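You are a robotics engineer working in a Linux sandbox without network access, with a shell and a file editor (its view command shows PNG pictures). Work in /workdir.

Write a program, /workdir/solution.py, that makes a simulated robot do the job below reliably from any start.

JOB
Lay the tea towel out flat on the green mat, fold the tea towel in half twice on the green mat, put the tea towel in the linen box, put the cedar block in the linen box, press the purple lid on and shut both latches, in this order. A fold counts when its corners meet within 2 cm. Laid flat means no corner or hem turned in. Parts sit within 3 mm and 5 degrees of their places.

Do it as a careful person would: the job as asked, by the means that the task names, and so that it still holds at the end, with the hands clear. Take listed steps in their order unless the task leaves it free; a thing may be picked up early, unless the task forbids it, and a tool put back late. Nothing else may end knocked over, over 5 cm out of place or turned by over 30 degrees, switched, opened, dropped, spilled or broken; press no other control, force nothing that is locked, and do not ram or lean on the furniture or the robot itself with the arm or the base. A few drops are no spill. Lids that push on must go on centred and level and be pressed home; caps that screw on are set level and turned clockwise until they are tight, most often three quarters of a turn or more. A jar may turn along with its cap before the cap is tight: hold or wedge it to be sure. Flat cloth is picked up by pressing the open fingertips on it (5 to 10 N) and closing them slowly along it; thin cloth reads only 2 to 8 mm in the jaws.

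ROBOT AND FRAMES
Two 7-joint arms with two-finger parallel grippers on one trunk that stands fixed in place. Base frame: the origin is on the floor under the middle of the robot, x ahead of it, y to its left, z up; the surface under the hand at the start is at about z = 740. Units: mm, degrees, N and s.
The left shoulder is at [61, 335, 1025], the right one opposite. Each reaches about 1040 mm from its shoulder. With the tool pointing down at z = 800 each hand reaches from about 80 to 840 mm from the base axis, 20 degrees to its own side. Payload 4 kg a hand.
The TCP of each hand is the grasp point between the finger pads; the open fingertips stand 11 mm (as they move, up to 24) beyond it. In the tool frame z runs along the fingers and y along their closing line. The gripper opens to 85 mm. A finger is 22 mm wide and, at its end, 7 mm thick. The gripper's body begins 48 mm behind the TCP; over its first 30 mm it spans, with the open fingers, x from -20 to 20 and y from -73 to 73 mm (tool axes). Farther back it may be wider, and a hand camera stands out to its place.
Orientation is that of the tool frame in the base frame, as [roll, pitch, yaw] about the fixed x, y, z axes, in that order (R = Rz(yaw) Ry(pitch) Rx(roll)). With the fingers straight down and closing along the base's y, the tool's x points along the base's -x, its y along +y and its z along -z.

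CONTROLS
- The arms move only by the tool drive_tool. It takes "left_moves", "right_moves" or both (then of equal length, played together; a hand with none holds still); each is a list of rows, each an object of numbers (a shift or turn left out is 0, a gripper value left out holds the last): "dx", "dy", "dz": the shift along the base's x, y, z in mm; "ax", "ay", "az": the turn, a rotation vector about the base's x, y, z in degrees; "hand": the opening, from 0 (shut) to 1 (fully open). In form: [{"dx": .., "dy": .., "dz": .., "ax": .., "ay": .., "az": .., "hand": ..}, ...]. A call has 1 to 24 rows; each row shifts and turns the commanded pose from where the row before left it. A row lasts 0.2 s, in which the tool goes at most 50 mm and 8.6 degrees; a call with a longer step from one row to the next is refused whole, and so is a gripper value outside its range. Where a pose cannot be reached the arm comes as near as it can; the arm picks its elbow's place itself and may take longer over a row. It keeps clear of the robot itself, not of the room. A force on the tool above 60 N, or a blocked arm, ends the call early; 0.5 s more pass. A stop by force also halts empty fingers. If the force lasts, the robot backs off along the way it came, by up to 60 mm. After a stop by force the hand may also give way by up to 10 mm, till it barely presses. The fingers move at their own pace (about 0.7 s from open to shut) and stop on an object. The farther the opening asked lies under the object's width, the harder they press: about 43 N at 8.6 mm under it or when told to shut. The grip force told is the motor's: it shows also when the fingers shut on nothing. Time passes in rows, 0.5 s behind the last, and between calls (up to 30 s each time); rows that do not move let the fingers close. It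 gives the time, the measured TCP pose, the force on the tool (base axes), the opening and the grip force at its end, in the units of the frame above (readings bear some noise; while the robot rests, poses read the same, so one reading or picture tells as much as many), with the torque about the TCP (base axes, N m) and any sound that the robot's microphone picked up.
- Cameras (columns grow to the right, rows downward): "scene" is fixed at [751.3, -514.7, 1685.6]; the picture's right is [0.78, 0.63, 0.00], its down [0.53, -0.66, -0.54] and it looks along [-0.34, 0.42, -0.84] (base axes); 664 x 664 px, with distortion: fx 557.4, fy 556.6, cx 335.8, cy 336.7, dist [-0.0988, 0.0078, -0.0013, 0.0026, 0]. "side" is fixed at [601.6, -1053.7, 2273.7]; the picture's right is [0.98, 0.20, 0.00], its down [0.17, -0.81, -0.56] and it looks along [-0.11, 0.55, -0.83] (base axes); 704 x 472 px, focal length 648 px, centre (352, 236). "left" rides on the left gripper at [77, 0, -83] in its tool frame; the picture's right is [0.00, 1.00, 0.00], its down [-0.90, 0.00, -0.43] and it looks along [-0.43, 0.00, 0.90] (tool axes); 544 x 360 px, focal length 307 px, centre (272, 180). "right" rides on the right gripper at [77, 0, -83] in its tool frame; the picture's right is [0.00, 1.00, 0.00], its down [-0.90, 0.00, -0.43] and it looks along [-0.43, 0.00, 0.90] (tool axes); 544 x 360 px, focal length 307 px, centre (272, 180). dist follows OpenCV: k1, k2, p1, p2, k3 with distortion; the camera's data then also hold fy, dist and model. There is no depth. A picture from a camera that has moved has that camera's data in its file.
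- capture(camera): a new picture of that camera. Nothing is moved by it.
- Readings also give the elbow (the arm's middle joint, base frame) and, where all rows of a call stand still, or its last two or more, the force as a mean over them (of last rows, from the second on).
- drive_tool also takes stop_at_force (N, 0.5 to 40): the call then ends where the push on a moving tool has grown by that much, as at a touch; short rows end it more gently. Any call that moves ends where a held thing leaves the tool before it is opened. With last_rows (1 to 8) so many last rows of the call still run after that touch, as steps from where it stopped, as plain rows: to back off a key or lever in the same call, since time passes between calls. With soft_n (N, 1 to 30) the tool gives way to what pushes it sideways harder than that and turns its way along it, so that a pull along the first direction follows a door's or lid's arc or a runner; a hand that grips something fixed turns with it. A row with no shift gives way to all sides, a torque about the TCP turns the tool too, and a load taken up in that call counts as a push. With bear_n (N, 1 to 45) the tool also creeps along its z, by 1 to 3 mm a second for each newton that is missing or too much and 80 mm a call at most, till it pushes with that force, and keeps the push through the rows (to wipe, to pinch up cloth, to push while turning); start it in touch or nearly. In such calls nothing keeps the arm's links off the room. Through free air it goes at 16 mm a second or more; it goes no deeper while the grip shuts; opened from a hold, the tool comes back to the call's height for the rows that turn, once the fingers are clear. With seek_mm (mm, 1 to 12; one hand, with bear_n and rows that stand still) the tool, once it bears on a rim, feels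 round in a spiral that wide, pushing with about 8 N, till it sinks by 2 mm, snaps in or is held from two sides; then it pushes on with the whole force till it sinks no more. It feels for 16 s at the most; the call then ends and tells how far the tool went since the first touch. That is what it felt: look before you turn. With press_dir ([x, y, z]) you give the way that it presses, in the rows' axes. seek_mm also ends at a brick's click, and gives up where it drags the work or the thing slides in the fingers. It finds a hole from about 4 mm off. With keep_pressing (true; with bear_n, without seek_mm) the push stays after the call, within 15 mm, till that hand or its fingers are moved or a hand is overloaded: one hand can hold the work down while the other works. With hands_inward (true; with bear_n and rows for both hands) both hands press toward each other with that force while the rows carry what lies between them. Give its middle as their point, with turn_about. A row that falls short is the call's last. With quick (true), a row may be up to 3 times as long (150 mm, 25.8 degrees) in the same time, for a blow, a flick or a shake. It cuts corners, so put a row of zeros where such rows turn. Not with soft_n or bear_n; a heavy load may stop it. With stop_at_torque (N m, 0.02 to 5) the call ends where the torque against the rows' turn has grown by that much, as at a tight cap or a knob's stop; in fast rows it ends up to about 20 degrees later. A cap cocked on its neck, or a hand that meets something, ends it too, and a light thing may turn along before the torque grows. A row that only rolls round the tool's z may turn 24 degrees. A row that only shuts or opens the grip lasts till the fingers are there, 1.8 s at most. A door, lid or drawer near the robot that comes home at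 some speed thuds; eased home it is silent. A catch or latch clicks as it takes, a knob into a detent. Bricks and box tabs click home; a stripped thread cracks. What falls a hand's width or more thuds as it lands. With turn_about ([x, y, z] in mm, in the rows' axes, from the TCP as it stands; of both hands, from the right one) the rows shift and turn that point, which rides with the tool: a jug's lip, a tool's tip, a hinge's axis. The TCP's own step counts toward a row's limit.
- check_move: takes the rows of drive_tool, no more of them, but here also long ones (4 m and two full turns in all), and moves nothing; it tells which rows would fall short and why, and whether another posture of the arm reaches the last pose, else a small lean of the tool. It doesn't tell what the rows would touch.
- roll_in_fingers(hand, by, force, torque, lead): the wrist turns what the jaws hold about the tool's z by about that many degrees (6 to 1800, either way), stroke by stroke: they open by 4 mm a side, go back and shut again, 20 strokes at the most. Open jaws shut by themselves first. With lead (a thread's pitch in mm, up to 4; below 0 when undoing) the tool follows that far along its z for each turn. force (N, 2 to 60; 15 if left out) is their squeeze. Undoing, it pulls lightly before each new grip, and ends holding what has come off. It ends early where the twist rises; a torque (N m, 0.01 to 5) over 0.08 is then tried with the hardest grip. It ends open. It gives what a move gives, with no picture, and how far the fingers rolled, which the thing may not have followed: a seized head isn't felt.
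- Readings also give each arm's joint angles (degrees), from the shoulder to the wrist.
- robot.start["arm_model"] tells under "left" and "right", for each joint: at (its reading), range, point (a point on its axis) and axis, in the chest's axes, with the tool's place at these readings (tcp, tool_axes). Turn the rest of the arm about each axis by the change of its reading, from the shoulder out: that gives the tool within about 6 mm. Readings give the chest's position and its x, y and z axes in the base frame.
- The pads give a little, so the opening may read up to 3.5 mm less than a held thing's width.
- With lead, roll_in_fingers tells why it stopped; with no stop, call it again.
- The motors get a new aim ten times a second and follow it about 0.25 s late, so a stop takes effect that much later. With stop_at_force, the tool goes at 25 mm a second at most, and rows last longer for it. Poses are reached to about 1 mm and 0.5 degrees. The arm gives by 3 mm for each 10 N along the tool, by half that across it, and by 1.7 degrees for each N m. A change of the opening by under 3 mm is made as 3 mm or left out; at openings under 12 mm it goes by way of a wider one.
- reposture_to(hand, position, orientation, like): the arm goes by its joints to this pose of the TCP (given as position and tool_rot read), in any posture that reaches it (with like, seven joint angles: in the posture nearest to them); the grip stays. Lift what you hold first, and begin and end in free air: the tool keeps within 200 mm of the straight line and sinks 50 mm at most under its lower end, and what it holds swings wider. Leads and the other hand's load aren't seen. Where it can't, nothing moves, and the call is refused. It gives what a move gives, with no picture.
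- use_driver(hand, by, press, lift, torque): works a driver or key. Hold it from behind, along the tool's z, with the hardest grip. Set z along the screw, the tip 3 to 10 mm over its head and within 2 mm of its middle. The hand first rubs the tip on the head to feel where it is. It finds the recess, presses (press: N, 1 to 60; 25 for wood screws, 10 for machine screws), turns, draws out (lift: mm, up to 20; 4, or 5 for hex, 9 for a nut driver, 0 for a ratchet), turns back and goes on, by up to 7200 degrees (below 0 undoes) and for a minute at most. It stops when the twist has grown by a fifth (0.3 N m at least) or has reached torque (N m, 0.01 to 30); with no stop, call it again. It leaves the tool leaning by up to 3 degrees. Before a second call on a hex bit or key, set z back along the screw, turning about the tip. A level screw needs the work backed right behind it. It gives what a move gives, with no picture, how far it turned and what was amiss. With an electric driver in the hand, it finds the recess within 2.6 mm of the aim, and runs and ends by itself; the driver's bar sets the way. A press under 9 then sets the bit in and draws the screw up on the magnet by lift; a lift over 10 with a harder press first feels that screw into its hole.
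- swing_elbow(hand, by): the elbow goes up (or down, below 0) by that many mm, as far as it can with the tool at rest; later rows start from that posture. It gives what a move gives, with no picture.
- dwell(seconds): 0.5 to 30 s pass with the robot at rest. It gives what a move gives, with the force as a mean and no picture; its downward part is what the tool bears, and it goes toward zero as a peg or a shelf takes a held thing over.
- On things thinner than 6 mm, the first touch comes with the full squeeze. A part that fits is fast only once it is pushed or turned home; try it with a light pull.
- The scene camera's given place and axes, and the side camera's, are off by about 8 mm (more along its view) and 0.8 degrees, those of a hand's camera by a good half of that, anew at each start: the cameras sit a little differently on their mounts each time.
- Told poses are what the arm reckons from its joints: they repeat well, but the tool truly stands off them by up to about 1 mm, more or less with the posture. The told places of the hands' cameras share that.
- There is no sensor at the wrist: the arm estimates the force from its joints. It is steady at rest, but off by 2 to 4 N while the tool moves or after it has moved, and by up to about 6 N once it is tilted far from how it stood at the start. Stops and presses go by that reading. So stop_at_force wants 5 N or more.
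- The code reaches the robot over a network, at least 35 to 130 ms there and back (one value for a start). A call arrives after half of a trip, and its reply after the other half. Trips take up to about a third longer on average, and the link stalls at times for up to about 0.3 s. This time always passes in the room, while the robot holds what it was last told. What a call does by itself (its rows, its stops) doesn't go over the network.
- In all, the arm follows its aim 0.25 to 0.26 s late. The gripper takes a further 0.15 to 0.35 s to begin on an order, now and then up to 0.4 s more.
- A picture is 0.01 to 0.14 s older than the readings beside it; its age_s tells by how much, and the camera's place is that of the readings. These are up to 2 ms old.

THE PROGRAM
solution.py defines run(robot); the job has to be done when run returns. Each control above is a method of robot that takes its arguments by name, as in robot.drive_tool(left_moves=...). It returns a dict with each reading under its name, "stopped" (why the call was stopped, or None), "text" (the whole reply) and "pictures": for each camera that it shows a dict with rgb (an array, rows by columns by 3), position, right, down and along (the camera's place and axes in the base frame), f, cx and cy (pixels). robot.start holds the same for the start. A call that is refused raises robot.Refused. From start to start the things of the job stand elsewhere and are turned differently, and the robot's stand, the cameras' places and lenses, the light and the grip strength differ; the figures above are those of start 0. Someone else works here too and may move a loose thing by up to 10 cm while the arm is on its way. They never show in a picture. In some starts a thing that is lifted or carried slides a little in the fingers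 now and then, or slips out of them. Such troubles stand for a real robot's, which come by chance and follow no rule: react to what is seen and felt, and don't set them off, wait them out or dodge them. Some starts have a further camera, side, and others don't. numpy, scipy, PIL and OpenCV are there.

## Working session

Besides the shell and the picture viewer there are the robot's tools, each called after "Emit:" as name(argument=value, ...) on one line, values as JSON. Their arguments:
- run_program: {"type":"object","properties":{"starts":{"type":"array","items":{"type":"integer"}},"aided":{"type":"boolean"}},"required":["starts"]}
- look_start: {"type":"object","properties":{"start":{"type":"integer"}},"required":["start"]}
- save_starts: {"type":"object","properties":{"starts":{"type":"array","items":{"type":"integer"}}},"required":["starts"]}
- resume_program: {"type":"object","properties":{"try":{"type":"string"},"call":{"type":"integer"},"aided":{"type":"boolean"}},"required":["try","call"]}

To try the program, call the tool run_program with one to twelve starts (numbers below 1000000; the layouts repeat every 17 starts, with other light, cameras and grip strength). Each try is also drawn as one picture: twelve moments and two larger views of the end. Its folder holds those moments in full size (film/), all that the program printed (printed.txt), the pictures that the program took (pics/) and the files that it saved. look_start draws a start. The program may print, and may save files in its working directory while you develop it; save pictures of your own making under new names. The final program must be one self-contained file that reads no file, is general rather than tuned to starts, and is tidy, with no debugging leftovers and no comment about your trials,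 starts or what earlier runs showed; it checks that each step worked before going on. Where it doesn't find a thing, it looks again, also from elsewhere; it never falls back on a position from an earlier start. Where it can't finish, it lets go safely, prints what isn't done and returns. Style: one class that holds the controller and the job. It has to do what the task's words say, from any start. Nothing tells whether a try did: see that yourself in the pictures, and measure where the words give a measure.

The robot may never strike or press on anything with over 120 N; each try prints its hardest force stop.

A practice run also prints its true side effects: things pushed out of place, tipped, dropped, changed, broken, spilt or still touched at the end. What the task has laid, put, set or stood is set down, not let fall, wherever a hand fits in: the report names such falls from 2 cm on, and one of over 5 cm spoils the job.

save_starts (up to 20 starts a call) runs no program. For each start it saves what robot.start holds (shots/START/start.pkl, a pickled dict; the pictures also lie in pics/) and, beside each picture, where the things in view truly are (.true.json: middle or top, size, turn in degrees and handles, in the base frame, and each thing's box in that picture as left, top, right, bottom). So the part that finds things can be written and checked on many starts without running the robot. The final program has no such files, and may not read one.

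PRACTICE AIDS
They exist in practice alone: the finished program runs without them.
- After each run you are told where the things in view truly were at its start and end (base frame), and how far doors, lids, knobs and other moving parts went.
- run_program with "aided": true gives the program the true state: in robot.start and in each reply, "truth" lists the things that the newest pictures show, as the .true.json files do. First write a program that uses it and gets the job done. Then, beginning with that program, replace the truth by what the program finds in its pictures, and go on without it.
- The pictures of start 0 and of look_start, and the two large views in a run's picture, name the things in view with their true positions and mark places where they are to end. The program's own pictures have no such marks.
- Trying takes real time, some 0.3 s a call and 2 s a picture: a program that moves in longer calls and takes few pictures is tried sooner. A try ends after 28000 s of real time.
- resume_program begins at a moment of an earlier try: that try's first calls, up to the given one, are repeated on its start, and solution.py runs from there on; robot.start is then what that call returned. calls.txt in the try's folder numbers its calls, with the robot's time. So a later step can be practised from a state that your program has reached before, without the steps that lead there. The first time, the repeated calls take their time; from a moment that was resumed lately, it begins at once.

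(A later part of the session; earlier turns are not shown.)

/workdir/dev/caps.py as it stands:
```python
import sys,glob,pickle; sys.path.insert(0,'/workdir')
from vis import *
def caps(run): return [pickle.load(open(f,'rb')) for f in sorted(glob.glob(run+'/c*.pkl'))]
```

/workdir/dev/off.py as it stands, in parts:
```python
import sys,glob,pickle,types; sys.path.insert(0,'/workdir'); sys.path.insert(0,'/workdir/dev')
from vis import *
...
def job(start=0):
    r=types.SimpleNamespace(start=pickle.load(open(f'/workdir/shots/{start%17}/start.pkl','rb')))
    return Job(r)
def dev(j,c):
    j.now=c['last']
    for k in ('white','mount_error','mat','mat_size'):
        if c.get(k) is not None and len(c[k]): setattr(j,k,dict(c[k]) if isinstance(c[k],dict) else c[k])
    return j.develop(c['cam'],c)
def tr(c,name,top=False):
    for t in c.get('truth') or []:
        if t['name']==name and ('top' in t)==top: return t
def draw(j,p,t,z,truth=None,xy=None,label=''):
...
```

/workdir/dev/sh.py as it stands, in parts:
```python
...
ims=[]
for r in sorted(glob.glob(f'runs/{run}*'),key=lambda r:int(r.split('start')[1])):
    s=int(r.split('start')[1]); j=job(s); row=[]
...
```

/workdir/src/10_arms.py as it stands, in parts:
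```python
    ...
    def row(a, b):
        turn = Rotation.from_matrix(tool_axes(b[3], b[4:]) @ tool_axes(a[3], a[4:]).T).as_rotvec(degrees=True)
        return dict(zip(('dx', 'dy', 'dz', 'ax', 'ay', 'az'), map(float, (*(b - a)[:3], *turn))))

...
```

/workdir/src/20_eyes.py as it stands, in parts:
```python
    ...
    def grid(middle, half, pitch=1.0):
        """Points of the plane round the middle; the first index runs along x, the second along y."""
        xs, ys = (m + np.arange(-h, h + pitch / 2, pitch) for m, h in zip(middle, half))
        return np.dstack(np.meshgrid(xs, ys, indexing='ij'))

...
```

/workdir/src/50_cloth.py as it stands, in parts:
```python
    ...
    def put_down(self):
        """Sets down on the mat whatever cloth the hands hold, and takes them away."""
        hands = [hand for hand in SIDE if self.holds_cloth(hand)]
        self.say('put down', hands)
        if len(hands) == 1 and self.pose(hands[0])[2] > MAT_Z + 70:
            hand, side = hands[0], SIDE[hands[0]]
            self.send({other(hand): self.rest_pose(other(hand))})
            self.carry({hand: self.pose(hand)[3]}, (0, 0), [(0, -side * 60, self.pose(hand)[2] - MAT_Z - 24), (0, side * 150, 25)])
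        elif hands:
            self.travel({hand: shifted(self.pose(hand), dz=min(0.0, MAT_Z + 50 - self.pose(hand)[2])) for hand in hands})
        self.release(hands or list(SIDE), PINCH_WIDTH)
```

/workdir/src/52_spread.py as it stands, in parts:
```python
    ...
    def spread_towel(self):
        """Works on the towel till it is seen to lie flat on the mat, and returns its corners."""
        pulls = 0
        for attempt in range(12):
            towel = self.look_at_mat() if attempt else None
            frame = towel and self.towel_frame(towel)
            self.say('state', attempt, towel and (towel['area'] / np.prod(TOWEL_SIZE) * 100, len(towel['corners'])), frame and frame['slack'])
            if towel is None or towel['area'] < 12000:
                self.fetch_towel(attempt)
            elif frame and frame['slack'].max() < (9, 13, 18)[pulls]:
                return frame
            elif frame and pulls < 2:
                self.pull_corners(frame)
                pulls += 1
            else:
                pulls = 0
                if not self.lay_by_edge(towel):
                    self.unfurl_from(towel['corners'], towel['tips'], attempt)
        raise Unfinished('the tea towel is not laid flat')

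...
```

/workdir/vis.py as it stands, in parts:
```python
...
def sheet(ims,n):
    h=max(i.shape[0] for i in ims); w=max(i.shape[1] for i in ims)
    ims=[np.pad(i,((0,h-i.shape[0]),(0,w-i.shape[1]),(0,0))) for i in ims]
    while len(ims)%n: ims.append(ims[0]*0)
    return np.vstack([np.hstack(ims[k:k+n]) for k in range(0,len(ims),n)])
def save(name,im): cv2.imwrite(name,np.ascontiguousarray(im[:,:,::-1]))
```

Emit:
run_program(starts=[17,18,20,21,23,25,27,28,30], aided=true)

```text
start 17: the program ran to its end; ended at 224 s after 101 calls; force stops 0; side effects: none; picture: runs/038_start17/film.png
truly, at the start (base frame, mm): tea towel middle [700.0, -63.0, 762.0], its own corners [[757.0, 39.0, 742.0], [650.0, -60.0, 741.0], [682.0, -189.0, 742.0], [801.0, -45.0, 741.0]], 24% lying open; green mat top [390.0, -20.0, 743.0], turned -90.0 degrees; linen box top [425.0, -368.0, 744.0], turned -180.0 degrees; cedar block middle [664.0, 218.0, 749.0], turned -156.0 degrees; linen box lid middle [390.0, 338.0, 749.0], turned -180.0 degrees; linen box middle [425.0, -368.0, 775.0], turned -180.0 degrees; linen box left latch middle [589.0, -368.0, 784.0], turned to 118.0 degrees (shut 0.0, open 120.0); tennis ball middle [656.0, -239.0, 778.0], turned 125.0 degrees; ball dish middle [656.0, -239.0, 755.0], turned -55.0 degrees; linen box right latch middle [262.0, -368.0, 784.0], turned to 118.0 degrees (shut 0.0, open 120.0)
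truly, at the end (base frame, mm): tea towel middle [382.0, -35.0, 750.0], its own corners [[523.0, 113.0, 752.0], [516.0, -176.0, 744.0], [273.0, -225.0, 744.0], [281.0, 143.0, 758.0]], 76% lying open; green mat top [390.0, -20.0, 743.0], turned -90.0 degrees; linen box top [425.0, -368.0, 744.0], turned -180.0 degrees; cedar block middle [664.0, 218.0, 749.0], turned -156.0 degrees; linen box lid middle [390.0, 338.0, 749.0], turned -180.0 degrees; linen box middle [425.0, -368.0, 775.0], turned -180.0 degrees; linen box right latch middle [262.0, -368.0, 784.0], turned to 118.0 degrees (shut 0.0, open 120.0); linen box left latch middle [589.0, -368.0, 784.0], turned to 118.0 degrees (shut 0.0, open 120.0); yellow t-shirt middle [725.0, -634.0, 776.0], its own corners (two of the hem, then the upper outer ends) [[656.0, -636.0, 745.0], [713.0, -634.0, 745.0], [753.0, -731.0, 745.0], [665.0, -556.0, 750.0]], the middle of its top edge [832.0, -649.0, 746.0], 21% lying open
truly, parts that move: linen box left latch turns from 0 (shut) to 120 (open) degrees: 118 at the start, 118 to 118 on the way, 118 at the end; linen box right latch turns from 0 (shut) to 120 (open) degrees: 118 at the start, 118 to 118 on the way, 118 at the end

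start 18: the program ran to its end; ended at 283 s after 120 calls; force stops 0; side effects: none; picture: runs/038_start18/film.png
truly, at the start (base frame, mm): tea towel middle [680.0, -32.0, 763.0], its own corners [[689.0, 80.0, 742.0], [627.0, -49.0, 741.0], [682.0, -139.0, 741.0], [767.0, 14.0, 742.0]], 20% lying open; green mat top [440.0, 30.0, 743.0], turned -90.0 degrees; linen box top [475.0, -318.0, 744.0], turned 180.0 degrees; cedar block middle [641.0, 254.0, 749.0], turned -107.0 degrees; linen box lid middle [440.0, 388.0, 749.0], turned 180.0 degrees; linen box right latch middle [312.0, -318.0, 784.0], turned to 118.0 degrees (shut 0.0, open 120.0); linen box middle [475.0, -318.0, 775.0], turned 180.0 degrees; linen box left latch middle [638.0, -318.0, 784.0], turned to 118.0 degrees (shut 0.0, open 120.0); tennis ball middle [700.0, -206.0, 778.0], turned 95.0 degrees
truly, at the end (base frame, mm): tea towel middle [536.0, 61.0, 747.0], its own corners [[567.0, 283.0, 744.0], [427.0, -21.0, 744.0], [608.0, -177.0, 746.0], [410.0, 139.0, 757.0]], 55% lying open; green mat top [440.0, 30.0, 743.0], turned -90.0 degrees; linen box top [475.0, -318.0, 744.0], turned 180.0 degrees; cedar block middle [641.0, 254.0, 749.0], turned -107.0 degrees; linen box lid middle [440.0, 388.0, 749.0], turned 180.0 degrees; linen box right latch middle [312.0, -318.0, 784.0], turned to 118.0 degrees (shut 0.0, open 120.0); linen box middle [475.0, -318.0, 775.0], turned 180.0 degrees
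truly, parts that move: linen box right latch turns from 0 (shut) to 120 (open) degrees: 118 at the start, 118 to 118 on the way, 118 at the end; linen box left latch turns from 0 (shut) to 120 (open) degrees: 118 at the start, 118 to 118 on the way, 118 at the end

start 20: the program ran to its end; ended at 214 s after 97 calls; force stops 0; side effects: none; picture: runs/038_start20/film.png
truly, at the start (base frame, mm): tea towel middle [712.0, -70.0, 765.0], its own corners [[715.0, 52.0, 742.0], [656.0, -86.0, 742.0], [730.0, -184.0, 741.0], [749.0, 6.0, 741.0]], 21% lying open; green mat top [390.0, -20.0, 743.0], turned -90.0 degrees; linen box top [425.0, -368.0, 744.0], turned -180.0 degrees; cedar block middle [678.0, 266.0, 749.0], turned -152.0 degrees; linen box lid middle [390.0, 338.0, 749.0], turned -180.0 degrees; linen box middle [425.0, -368.0, 775.0], turned -180.0 degrees; linen box right latch middle [262.0, -368.0, 784.0], turned to 118.0 degrees (shut 0.0, open 120.0); linen box left latch middle [589.0, -368.0, 784.0], turned to 118.0 degrees (shut 0.0, open 120.0); tennis ball middle [688.0, -258.0, 778.0], turned 61.0 degrees; ball dish middle [688.0, -258.0, 755.0], turned -119.0 degrees
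truly, at the end (base frame, mm): tea towel middle [391.0, -11.0, 747.0], its own corners [[265.0, 152.0, 744.0], [281.0, -195.0, 744.0], [504.0, -161.0, 744.0], [525.0, 155.0, 744.0]], 82% lying open; green mat top [390.0, -20.0, 743.0], turned -90.0 degrees; linen box top [425.0, -368.0, 744.0], turned -180.0 degrees; cedar block middle [678.0, 266.0, 749.0], turned -152.0 degrees; linen box lid middle [390.0, 338.0, 749.0], turned -180.0 degrees; linen box middle [425.0, -368.0, 775.0], turned -180.0 degrees; linen box right latch middle [262.0, -368.0, 784.0], turned to 118.0 degrees (shut 0.0, open 120.0); linen box left latch middle [589.0, -368.0, 784.0], turned to 118.0 degrees (shut 0.0, open 120.0); yellow t-shirt middle [725.0, -634.0, 776.0], its own corners (two of the hem, then the upper outer ends) [[656.0, -636.0, 745.0], [713.0, -634.0, 745.0], [753.0, -731.0, 745.0], [665.0, -556.0, 750.0]], the middle of its top edge [832.0, -649.0, 746.0], 21% lying open
truly, parts that move: linen box right latch turns from 0 (shut) to 120 (open) degrees: 118 at the start, 118 to 118 on the way, 118 at the end; linen box left latch turns from 0 (shut) to 120 (open) degrees: 118 at the start, 118 to 118 on the way, 118 at the end

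start 21: the program ran to its end; ended at 305 s after 127 calls; force stops 0; side effects: none; picture: runs/038_start21/film.png
truly, at the start (base frame, mm): tea towel middle [728.0, 49.0, 762.0], its own corners [[764.0, 155.0, 741.0], [674.0, 38.0, 742.0], [698.0, -61.0, 741.0], [778.0, 97.0, 742.0]], 18% lying open; green mat top [390.0, 30.0, 743.0], turned -90.0 degrees; linen box top [425.0, -318.0, 744.0], turned -180.0 degrees; cedar block middle [720.0, 334.0, 749.0], turned -77.0 degrees; linen box lid middle [390.0, 388.0, 749.0], turned -180.0 degrees; linen box middle [425.0, -318.0, 775.0], turned -180.0 degrees; linen box left latch middle [589.0, -318.0, 784.0], turned to 118.0 degrees (shut 0.0, open 120.0); linen box right latch middle [262.0, -318.0, 784.0], turned to 118.0 degrees (shut 0.0, open 120.0); tennis ball middle [703.0, -185.0, 778.0], turned 106.0 degrees; ball dish middle [703.0, -185.0, 755.0], turned -74.0 degrees
truly, at the end (base frame, mm): tea towel middle [357.0, -18.0, 750.0], its own corners [[297.0, 204.0, 753.0], [263.0, -142.0, 744.0], [506.0, -153.0, 750.0], [313.0, -34.0, 744.0]], 46% lying open; green mat top [390.0, 30.0, 743.0], turned -90.0 degrees; linen box top [425.0, -318.0, 744.0], turned -180.0 degrees; cedar block middle [720.0, 334.0, 749.0], turned -77.0 degrees; linen box lid middle [390.0, 388.0, 749.0], turned -180.0 degrees; linen box middle [425.0, -318.0, 775.0], turned -180.0 degrees; linen box right latch middle [262.0, -318.0, 784.0], turned to 118.0 degrees (shut 0.0, open 120.0); linen box left latch middle [589.0, -318.0, 784.0], turned to 118.0 degrees (shut 0.0, open 120.0); yellow t-shirt middle [725.0, -584.0, 776.0], its own corners (two of the hem, then the upper outer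 ends) [[656.0, -586.0, 745.0], [713.0, -584.0, 745.0], [753.0, -681.0, 745.0], [664.0, -506.0, 750.0]], the middle of its top edge [832.0, -599.0, 746.0], 21% lying open; wash basket middle [730.0, -595.0, 777.0], turned -90.0 degrees
truly, parts that move: linen box left latch turns from 0 (shut) to 120 (open) degrees: 118 at the start, 118 to 118 on the way, 118 at the end; linen box right latch turns from 0 (shut) to 120 (open) degrees: 118 at the start, 118 to 118 on the way, 118 at the end

start 23: the program ran to its end; ended at 290 s after 124 calls; force stops 0; side effects: none; picture: runs/038_start23/film.png
truly, at the start (base frame, mm): tea towel middle [680.0, -46.0, 761.0], its own corners [[730.0, 59.0, 742.0], [624.0, -48.0, 741.0], [655.0, -152.0, 741.0], [780.0, -15.0, 741.0]], 22% lying open; green mat top [390.0, -20.0, 743.0], turned -90.0 degrees; linen box top [425.0, -368.0, 744.0], turned -180.0 degrees; cedar block middle [782.0, 122.0, 749.0], turned 177.0 degrees; linen box lid middle [390.0, 338.0, 749.0], turned -180.0 degrees; linen box middle [425.0, -368.0, 775.0], turned -180.0 degrees; linen box left latch middle [589.0, -368.0, 784.0], turned to 118.0 degrees (shut 0.0, open 120.0); tennis ball middle [650.0, -253.0, 778.0], turned 85.0 degrees; linen box right latch middle [262.0, -368.0, 784.0], turned to 118.0 degrees (shut 0.0, open 120.0); ball dish middle [650.0, -253.0, 755.0], turned -95.0 degrees
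truly, at the end (base frame, mm): tea towel middle [401.0, 20.0, 745.0], its own corners [[275.0, 197.0, 744.0], [264.0, -164.0, 746.0], [519.0, -144.0, 744.0], [546.0, 202.0, 744.0]], 93% lying open; green mat top [390.0, -20.0, 743.0], turned -90.0 degrees; linen box top [425.0, -369.0, 744.0], turned 180.0 degrees; cedar block middle [782.0, 122.0, 749.0], turned 177.0 degrees; linen box lid middle [390.0, 338.0, 749.0], turned -180.0 degrees; linen box middle [425.0, -369.0, 775.0], turned 180.0 degrees; linen box right latch middle [261.0, -368.0, 784.0], turned to 118.1 degrees (shut 0.0, open 120.0); linen box left latch middle [588.0, -371.0, 784.0], turned to 118.1 degrees (shut 0.0, open 120.0); yellow t-shirt middle [725.0, -634.0, 776.0], its own corners (two of the hem, then the upper outer ends) [[656.0, -636.0, 745.0], [713.0, -634.0, 745.0], [753.0, -731.0, 745.0], [665.0, -556.0, 750.0]], the middle of its top edge [832.0, -649.0, 746.0], 21% lying open
truly, parts that move: linen box left latch turns from 0 (shut) to 120 (open) degrees: 118 at the start, 118 to 118.1 on the way, 118.1 at the end; linen box right latch turns from 0 (shut) to 120 (open) degrees: 118 at the start, 118 to 118.1 on the way, 118.1 at the end

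start 25: the program ran to its end; ended at 276 s after 129 calls; force stops 0; side effects: none; picture: runs/038_start25/film.png
truly, at the start (base frame, mm): tea towel middle [728.0, -6.0, 761.0], its own corners [[729.0, 116.0, 741.0], [679.0, -24.0, 741.0], [741.0, -135.0, 741.0], [809.0, 41.0, 741.0]], 24% lying open; green mat top [440.0, -20.0, 743.0], turned -90.0 degrees; linen box top [475.0, -368.0, 744.0], turned -180.0 degrees; cedar block middle [841.0, 236.0, 749.0], turned 114.0 degrees; linen box lid middle [440.0, 338.0, 749.0], turned -180.0 degrees; linen box middle [475.0, -368.0, 775.0], turned -180.0 degrees; linen box left latch middle [639.0, -368.0, 784.0], turned to 118.0 degrees (shut 0.0, open 120.0); tennis ball middle [744.0, -257.0, 778.0], turned 91.0 degrees; linen box right latch middle [312.0, -368.0, 784.0], turned to 118.0 degrees (shut 0.0, open 120.0); ball dish middle [744.0, -257.0, 755.0], turned -89.0 degrees; pawn middle [445.0, 727.0, 760.0], turned -83.0 degrees; die middle [502.0, 727.0, 751.0], turned -85.0 degrees; pawn middle [445.0, 783.0, 760.0], turned -97.0 degrees; counter tub middle [502.0, 783.0, 757.0], turned -92.0 degrees; dice shaker middle [565.0, 727.0, 760.0], turned -87.0 degrees
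truly, at the end (base frame, mm): tea towel middle [433.0, -17.0, 745.0], its own corners [[313.0, 190.0, 745.0], [284.0, -202.0, 747.0], [558.0, -221.0, 744.0], [584.0, 168.0, 744.0]], 99% lying open; green mat top [440.0, -20.0, 743.0], turned -90.0 degrees; linen box top [475.0, -368.0, 744.0], turned -180.0 degrees; cedar block middle [841.0, 236.0, 749.0], turned 114.0 degrees; linen box lid middle [440.0, 338.0, 749.0], turned -180.0 degrees; linen box right latch middle [312.0, -368.0, 784.0], turned to 118.0 degrees (shut 0.0, open 120.0); linen box middle [475.0, -368.0, 775.0], turned -180.0 degrees; linen box left latch middle [639.0, -368.0, 784.0], turned to 118.0 degrees (shut 0.0, open 120.0)
truly, parts that move: linen box left latch turns from 0 (shut) to 120 (open) degrees: 118 at the start, 118 to 118 on the way, 118 at the end; linen box right latch turns from 0 (shut) to 120 (open) degrees: 118 at the start, 118 to 118 on the way, 118 at the end

start 27: the program ran to its end; ended at 297 s after 130 calls; force stops 0; side effects: none; picture: runs/038_start27/film.png
truly, at the start (base frame, mm): tea towel middle [670.0, -5.0, 764.0], its own corners [[673.0, 114.0, 741.0], [617.0, -29.0, 741.0], [665.0, -136.0, 741.0], [753.0, 62.0, 741.0]], 24% lying open; green mat top [390.0, -20.0, 743.0], turned -90.0 degrees; linen box top [425.0, -368.0, 744.0], turned -180.0 degrees; cedar block middle [642.0, 279.0, 749.0], turned 56.0 degrees; linen box lid middle [390.0, 338.0, 749.0], turned -180.0 degrees; linen box left latch middle [589.0, -368.0, 784.0], turned to 118.0 degrees (shut 0.0, open 120.0); linen box middle [425.0, -368.0, 775.0], turned -180.0 degrees; tennis ball middle [672.0, -289.0, 778.0], turned 64.0 degrees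; ball dish middle [672.0, -289.0, 755.0], turned -116.0 degrees; linen box right latch middle [262.0, -368.0, 784.0], turned to 118.0 degrees (shut 0.0, open 120.0)
truly, at the end (base frame, mm): tea towel middle [391.0, -13.0, 750.0], its own corners [[265.0, 163.0, 744.0], [288.0, -198.0, 745.0], [519.0, -167.0, 744.0], [521.0, 164.0, 744.0]], 76% lying open; green mat top [390.0, -20.0, 743.0], turned -90.0 degrees; linen box top [425.0, -368.0, 744.0], turned -180.0 degrees; cedar block middle [642.0, 279.0, 749.0], turned 56.0 degrees; linen box lid middle [390.0, 338.0, 749.0], turned -180.0 degrees; linen box middle [425.0, -368.0, 775.0], turned -180.0 degrees; linen box right latch middle [262.0, -368.0, 784.0], turned to 118.0 degrees (shut 0.0, open 120.0); linen box left latch middle [589.0, -368.0, 784.0], turned to 118.0 degrees (shut 0.0, open 120.0); yellow t-shirt middle [725.0, -634.0, 776.0], its own corners (two of the hem, then the upper outer ends) [[656.0, -636.0, 745.0], [713.0, -634.0, 745.0], [753.0, -731.0, 745.0], [665.0, -556.0, 750.0]], the middle of its top edge [832.0, -649.0, 746.0], 21% lying open
truly, parts that move: linen box left latch turns from 0 (shut) to 120 (open) degrees: 118 at the start, 118 to 118 on the way, 118 at the end; linen box right latch turns from 0 (shut) to 120 (open) degrees: 118 at the start, 118 to 118 on the way, 118 at the end

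start 28: the program ran to its end; ended at 271 s after 123 calls; force stops 0; side effects: none; picture: runs/038_start28/film.png
truly, at the start (base frame, mm): tea towel middle [798.0, 42.0, 761.0], its own corners [[824.0, 157.0, 742.0], [753.0, 31.0, 741.0], [829.0, -72.0, 741.0], [903.0, 104.0, 741.0]], 22% lying open; green mat top [490.0, 30.0, 743.0], turned -90.0 degrees; linen box top [525.0, -318.0, 744.0], turned -180.0 degrees; cedar block middle [710.0, 304.0, 749.0], turned -112.0 degrees; linen box lid middle [490.0, 388.0, 749.0], turned -180.0 degrees; pawn middle [495.0, 777.0, 760.0], turned -83.0 degrees; pawn middle [495.0, 833.0, 760.0], turned -97.0 degrees; die middle [552.0, 777.0, 751.0], turned -85.0 degrees; counter tub middle [552.0, 833.0, 757.0], turned -92.0 degrees; linen box right latch middle [362.0, -318.0, 784.0], turned to 118.0 degrees (shut 0.0, open 120.0); dice shaker middle [615.0, 777.0, 760.0], turned -87.0 degrees; linen box middle [525.0, -318.0, 775.0], turned -180.0 degrees; counter tub middle [552.0, 889.0, 757.0], turned -93.0 degrees; card pack middle [612.0, 865.0, 761.0], turned -94.0 degrees; die middle [552.0, 945.0, 751.0], turned -84.0 degrees; sand timer middle [612.0, 945.0, 761.0], turned -86.0 degrees
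truly, at the end (base frame, mm): tea towel middle [460.0, 17.0, 744.0], its own corners [[373.0, 243.0, 744.0], [276.0, -140.0, 739.0], [543.0, -211.0, 747.0], [625.0, 164.0, 744.0]], 100% lying open; green mat top [490.0, 30.0, 743.0], turned -90.0 degrees; linen box top [525.0, -318.0, 744.0], turned -180.0 degrees; cedar block middle [710.0, 304.0, 749.0], turned -112.0 degrees; linen box lid middle [490.0, 388.0, 749.0], turned -180.0 degrees; linen box right latch middle [362.0, -318.0, 784.0], turned to 118.0 degrees (shut 0.0, open 120.0); linen box middle [525.0, -318.0, 775.0], turned -180.0 degrees
truly, parts that move: linen box right latch turns from 0 (shut) to 120 (open) degrees: 118 at the start, 118 to 118 on the way, 118 at the end; linen box left latch turns from 0 (shut) to 120 (open) degrees: 118 at the start, 118 to 118 on the way, 118 at the end

start 30: the program ran to its end; ended at 292 s after 129 calls; force stops 0; side effects: none; picture: runs/038_start30/film.png
truly, at the start (base frame, mm): tea towel middle [646.0, -45.0, 760.0], its own corners [[657.0, 72.0, 742.0], [591.0, -55.0, 741.0], [674.0, -171.0, 741.0], [701.0, 29.0, 741.0]], 25% lying open; green mat top [390.0, -20.0, 743.0], turned -90.0 degrees; linen box top [425.0, -368.0, 744.0], turned -180.0 degrees; cedar block middle [726.0, 128.0, 749.0], turned -56.0 degrees; linen box lid middle [390.0, 338.0, 749.0], turned -180.0 degrees; pawn middle [395.0, 727.0, 760.0], turned -83.0 degrees; die middle [452.0, 727.0, 751.0], turned -85.0 degrees; dice shaker middle [515.0, 727.0, 760.0], turned -87.0 degrees; counter tub middle [452.0, 783.0, 757.0], turned -92.0 degrees; pawn middle [395.0, 783.0, 760.0], turned -97.0 degrees; linen box middle [425.0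, -368.0, 775.0], turned -180.0 degrees; card pack middle [512.0, 815.0, 761.0], turned -94.0 degrees; linen box left latch middle [589.0, -368.0, 784.0], turned to 118.0 degrees (shut 0.0, open 120.0); counter tub middle [452.0, 839.0, 757.0], turned -93.0 degrees; linen box right latch middle [262.0, -368.0, 784.0], turned to 118.0 degrees (shut 0.0, open 120.0); wooden insert middle [635.0, 795.0, 759.0], turned -91.0 degrees
truly, at the end (base frame, mm): tea towel middle [358.0, -56.0, 745.0], its own corners [[249.0, 142.0, 745.0], [221.0, -220.0, 744.0], [486.0, -255.0, 743.0], [502.0, 136.0, 744.0]], 93% lying open; green mat top [390.0, -20.0, 743.0], turned -90.0 degrees; linen box top [425.0, -368.0, 744.0], turned 180.0 degrees; cedar block middle [726.0, 128.0, 749.0], turned -56.0 degrees; linen box lid middle [390.0, 338.0, 749.0], turned -180.0 degrees; linen box middle [425.0, -368.0, 775.0], turned 180.0 degrees; linen box right latch middle [262.0, -368.0, 784.0], turned to 118.1 degrees (shut 0.0, open 120.0); linen box left latch middle [589.0, -368.0, 784.0], turned to 118.1 degrees (shut 0.0, open 120.0); yellow t-shirt middle [725.0, -634.0, 776.0], its own corners (two of the hem, then the upper outer ends) [[656.0, -636.0, 745.0], [713.0, -634.0, 745.0], [753.0, -731.0, 745.0], [665.0, -556.0, 750.0]], the middle of its top edge [832.0, -649.0, 746.0], 21% lying open
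truly, parts that move: linen box left latch turns from 0 (shut) to 120 (open) degrees: 118 at the start, 118 to 118.1 on the way, 118.1 at the end; linen box right latch turns from 0 (shut) to 120 (open) degrees: 118 at the start, 118 to 118.1 on the way, 118.1 at the end
```

```bash
cd /workdir; cat > dev/t_mat.py <<'EOF'
import sys,time,re; sys.path.insert(0,'/workdir/dev')
from off import *
ims=[]; run=sys.argv[1]; n=int(sys.argv[2]); size=int(sys.argv[3]); only=[int(v) for v in sys.argv[4].split(',')] if len(sys.argv)>4 else None
for r in sorted(glob.glob(f'runs/{run}*'),key=lambda r:int(r.split('start')[1])):
    s=int(r.split('start')[1]); j=job(s); row=[]
    if only and s not in only: continue
    lab={}; last=''
    for l in open(r+'/log.txt'):
        m=re.search(r'\] (TOE \S+|edge|put down|corner|PULL|STEP \S+)',l)
        if m: last+=' '+m.group(1).replace('TOE ','t').replace('put down','X').replace('corner','unf').replace('STEP ','')
        m=re.search(r'cap (\d+) \w+ look_at_mat',l)
        if m: lab[int(m.group(1))]=last; last=''
    for i,c in [(i+1,c) for i,c in enumerate(caps(r)) if c['tag']=='look_at_mat']:
        p=dev(j,c); T=tr(c,'tea towel')
        im=draw(j,p,None,745,None,j.grid(j.mat[:2],(175,240))); im=cv2.resize(im,(size,size*351//481),interpolation=cv2.INTER_AREA)
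        im=np.clip(im*(190/np.percentile(im,90)),0,255).astype(np.uint8); cv2.putText(im,f"{s}:{i} {T and T['lies_open']}{lab.get(i)}",(3,12),0,.42,(255,0,0),1); row.append(im)
    ims+=row+[row[0]*0]*(-len(row)%n) if row else []
save('v/a.png',sheet(ims,n))
EOF
python3 dev/t_mat.py 038 5 270; grep -h "NOTE\|SHORT\|Trace" runs/038*/log.txt | cut -c1-170 | head -20
```

```text
[133s 308r] SHORT right [390.3, -11.9, 871.8, -212.0, 0.0, 0.0] err [-2.0, -30.2, 8.3, 1.0, 0.6, -0.6] [175, -61, 92, 104, 62, 81, -127]
[134s 310r] SHORT right [390.3, -11.9, 871.8, -212.0, 0.0, 0.0] err [-0.9, -29.3, 8.6, 0.4, 0.6, -0.6] [175, -59, 95, 104, 61, 79, -126]
[172s 425r] NOTE stopped in row 8 (left hand): the held thing left the tool; the commanded pose is now the measured one
[156s 467r] SHORT right [470.1, 199.1, 772.8, -61.3, 0.0, 0.0] err [-0.4, 0.6, 85.3, -0.2, 0.0, 0.1] [53, 59, 3, 43, -3, 76, 67]
```

View /workdir/v/a.png

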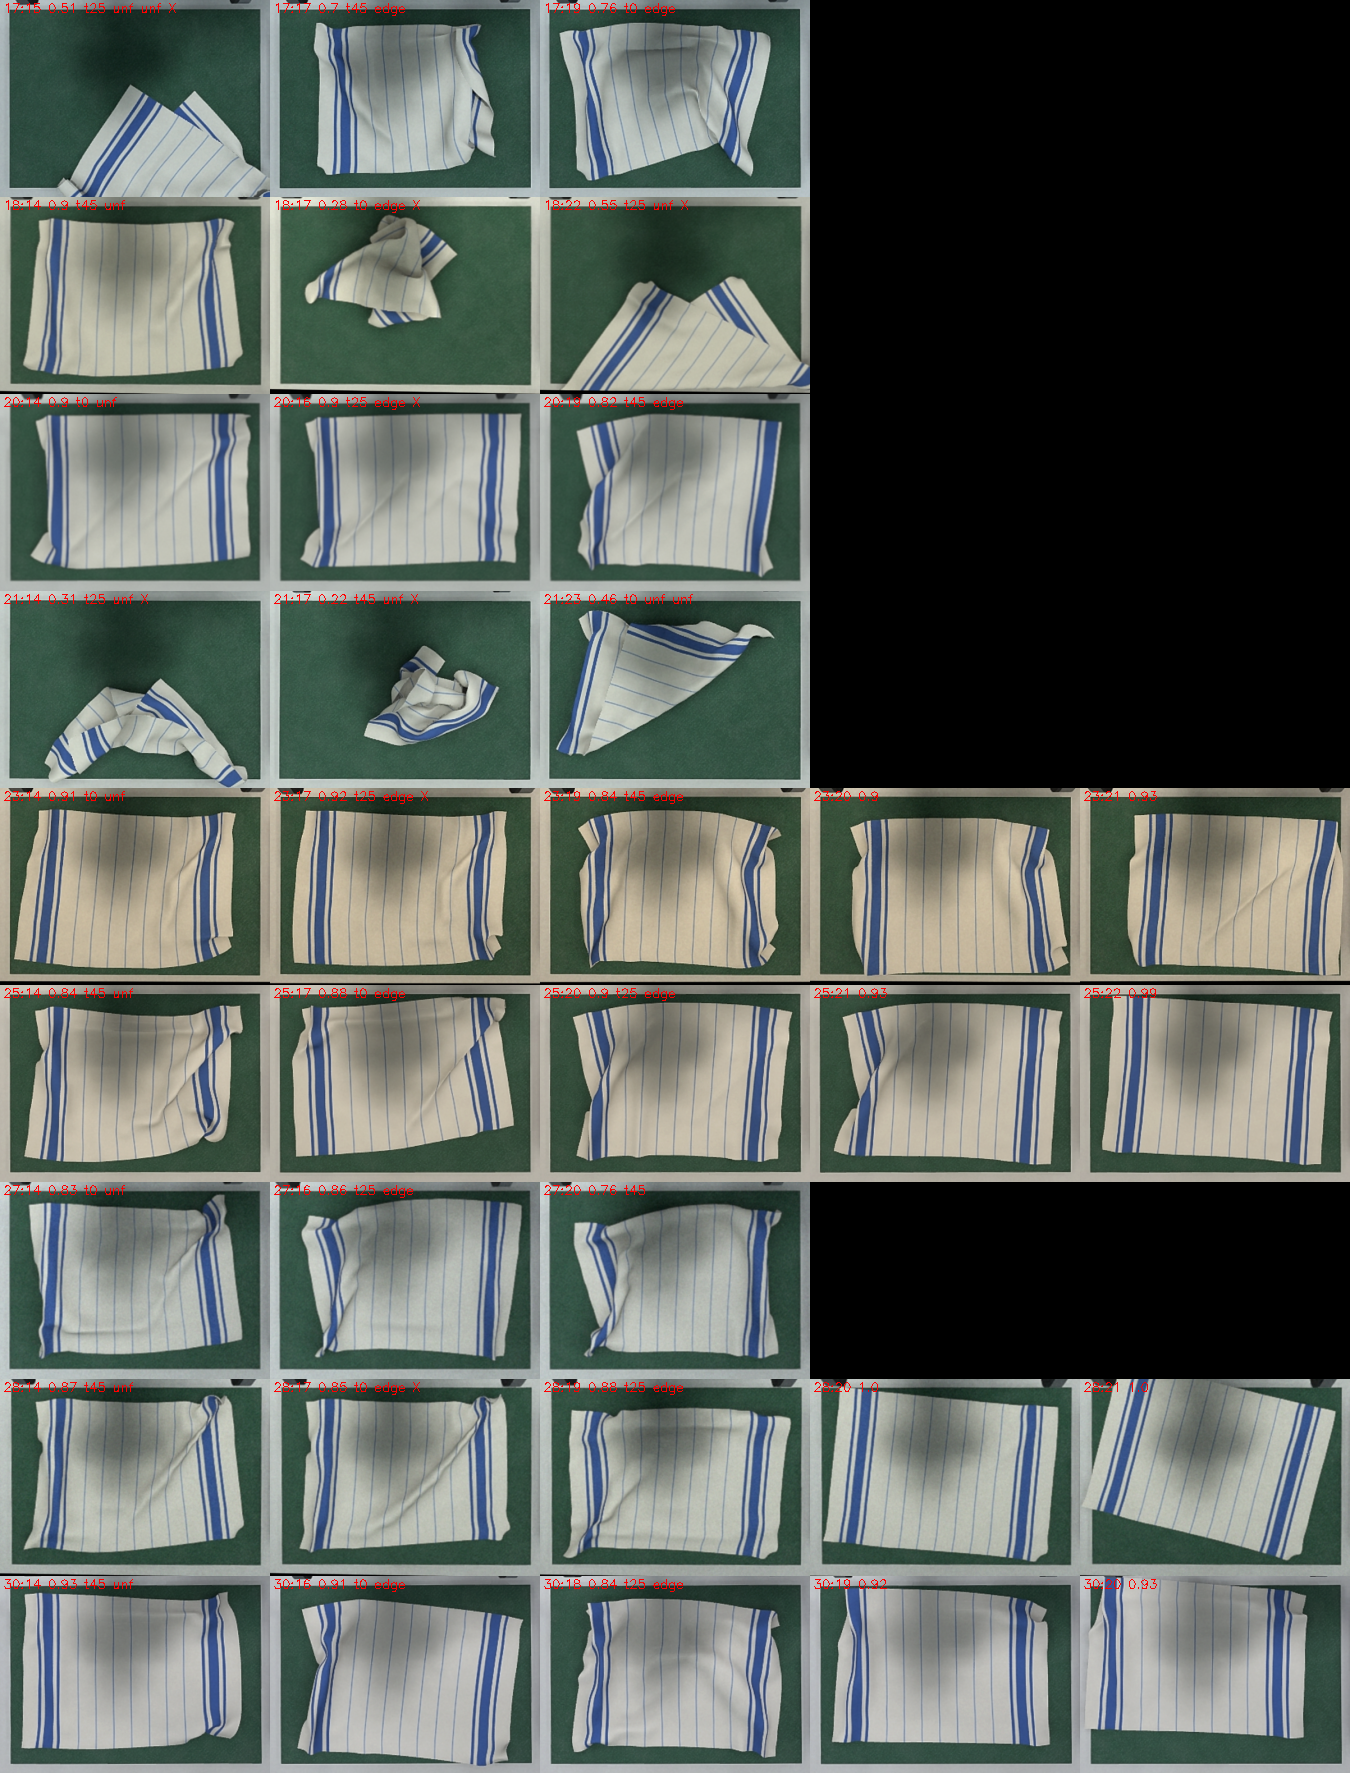

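```bash
cd /workdir; for e in 9 10 11; do echo "--- e$e"; sed -n '/^def run/,$p' dev/e$e.py | cut -c1-230 | head -24; done; python3 dev/sh.py 009,010 look_at_mat 300 5 2>/dev/null; python3 - <<'EOF'
import sys; sys.path.insert(0,'/workdir/dev')
from off import *
ims=[]
for r in ('007_start2','008_start2','009_start2','010_start2','011_start2'):
    j=job(2)
    c=[c for c in caps('runs/'+r) if c['tag']=='look_at_mat'][0]
    p=dev(j,c); xy=j.grid(j.mat[:2],(175,240)); im=draw(j,p,None,745,None,xy,r); ims.append(cv2.resize(im,(300,219),interpolation=cv2.INTER_AREA))
save('v/a.png',sheet(ims,5))
EOF
```

```text
--- e9
def run(robot):
    s = Dev(robot); s.restore(ST)
    try:
        s.trace('start')
        P = {h: s.pose(h) for h in SIDE}
        z = MAT_Z + 24
        s.move({'left': shifted(P['left'], dz=z + 14 - P['left'][2]), 'right': shifted(P['right'], dz=z + 7 - P['right'][2])}, step=5)
        s.drive({'left': [{'dy': 0.02, 'hand': 40 / 85}, {'dy': 4.}, {'dy': 8.}, {'dy': 8.}] + [{}] * 6,
                 'right': [{'dy': 0.02, 'hand': 14 / 85}, {'dy': -.02}, {'dy': -.02}] + [{'dy': -6.}] * 7})
        s.trace('opened'); s.shoot('left'); s.shoot('right')
        s.lift(SIDE, 70, step=25)
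        s.look_at_mat()
    except Exception:
        import traceback; s.say(traceback.format_exc())
--- e10
def run(robot):
    s = Dev(robot); s.restore(ST)
    try:
        c = C(s); poses = {}; yaws = {}
        for h, a, b, o in (('left', 3, 2, 0), ('right', 2, 3, 1)):
            e1 = unit(c[b] - c[a]); e2 = np.array([e1[1], -e1[0]]); e2 *= np.sign(e2 @ (c[o] - c[a]))
            swing = wrap(90 - heading(e1), 180)
            poses[h] = s.plan_pinch(h, np.r_[c[a] + e1 * 38 + e2 * 11, 745], heading(e1), swing); yaws[h] = poses[h][3] + swing
        s.travel({h: [s.level(h), s.above(h, p, 130)] for h, p in poses.items()}, opening=40)
        pinch(s, poses, 40)
        s.move({hand: [s.above(hand, s.pose(hand), 60), pose] for hand, pose in s.pair_poses(yaws, s.span() - 20, -30, 0, 320).items()})
        taut(s)
        span = s.span() - 6
        s.move_pair(yaws, span, 5, [(-170, 310), (-165, 270), (-60, 180), (70, 70), (120, 35)], step=35)
        s.shoot('left'); s.shoot('right')
        s.move({h: [s.pair_poses(yaws, span - d, x, 5, z)[h] for d, x, z in ((20, 114, 12), (70, 96, 4))] for h in SIDE}, step=12)
        s.shoot('left'); s.shoot('right')
        t = s.now['time_s']
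        s.drive({h: [{}] * 3 + [{'dy': side * 4., 'dx': 2., 'hand': w / 85} for w in (14, 20, 26, 32, 38, 44, 44)] + [{'dy': side * 5., 'dx': 4.}] * 4 for h, side in SIDE.items()}, bear_n=5, press_dir=[0, 0, -1])
        s.trace('opened %.1f' % (s.now['time_s'] - t)); s.shoot('left'); s.shoot('right')
        s.lift(SIDE, 70, step=25)
        s.look_at_mat()
    except Exception:
        import traceback; s.say(traceback.format_exc())
--- e11
def run(robot):
    s = Dev(robot); s.restore(ST)
    try:
        c = C(s); poses = {}; yaws = {}
        for h, a, b, o in (('left', 3, 2, 0), ('right', 2, 3, 1)):
            e1 = unit(c[b] - c[a]); e2 = np.array([e1[1], -e1[0]]); e2 *= np.sign(e2 @ (c[o] - c[a]))
            swing = wrap(90 - heading(e1), 180)
            poses[h] = s.plan_pinch(h, np.r_[c[a] + e1 * 11 + e2 * 34, 745], heading(e2), swing); yaws[h] = poses[h][3] + swing
        s.travel({h: [s.level(h), s.above(h, p, 130)] for h, p in poses.items()}, opening=40)
        pinch(s, poses, 40)
        s.move({hand: [s.above(hand, s.pose(hand), 60), pose] for hand, pose in s.pair_poses(yaws, s.span() - 10, -30, 0, 290).items()})
        taut(s)
        span = s.span() - 4
        s.move_pair(yaws, span, 0, [(-190, 280), (-185, 235), (-80, 150), (50, 60), (112, 30)], step=35)
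        s.peek('laying')
        s.move_pair(yaws, span, 0, [(108, 16), (85, 4)], step=10)
        s.peek('swept')
        t = s.now['time_s']
        s.drive({h: [{}] * 3 + [{'dx': 4., 'hand': w / 85} for w in (14, 20, 26, 32, 38, 44, 44)] + [{'dx': 5.}] * 2 for h, side in SIDE.items()}, bear_n=5, press_dir=[0, 0, -1])
        s.trace('opened %.1f' % (s.now['time_s'] - t)); s.shoot('left'); s.shoot('right')
        s.lift(SIDE, 70, step=25)
        s.look_at_mat()
    except Exception:
        import traceback; s.say(traceback.format_exc())
```

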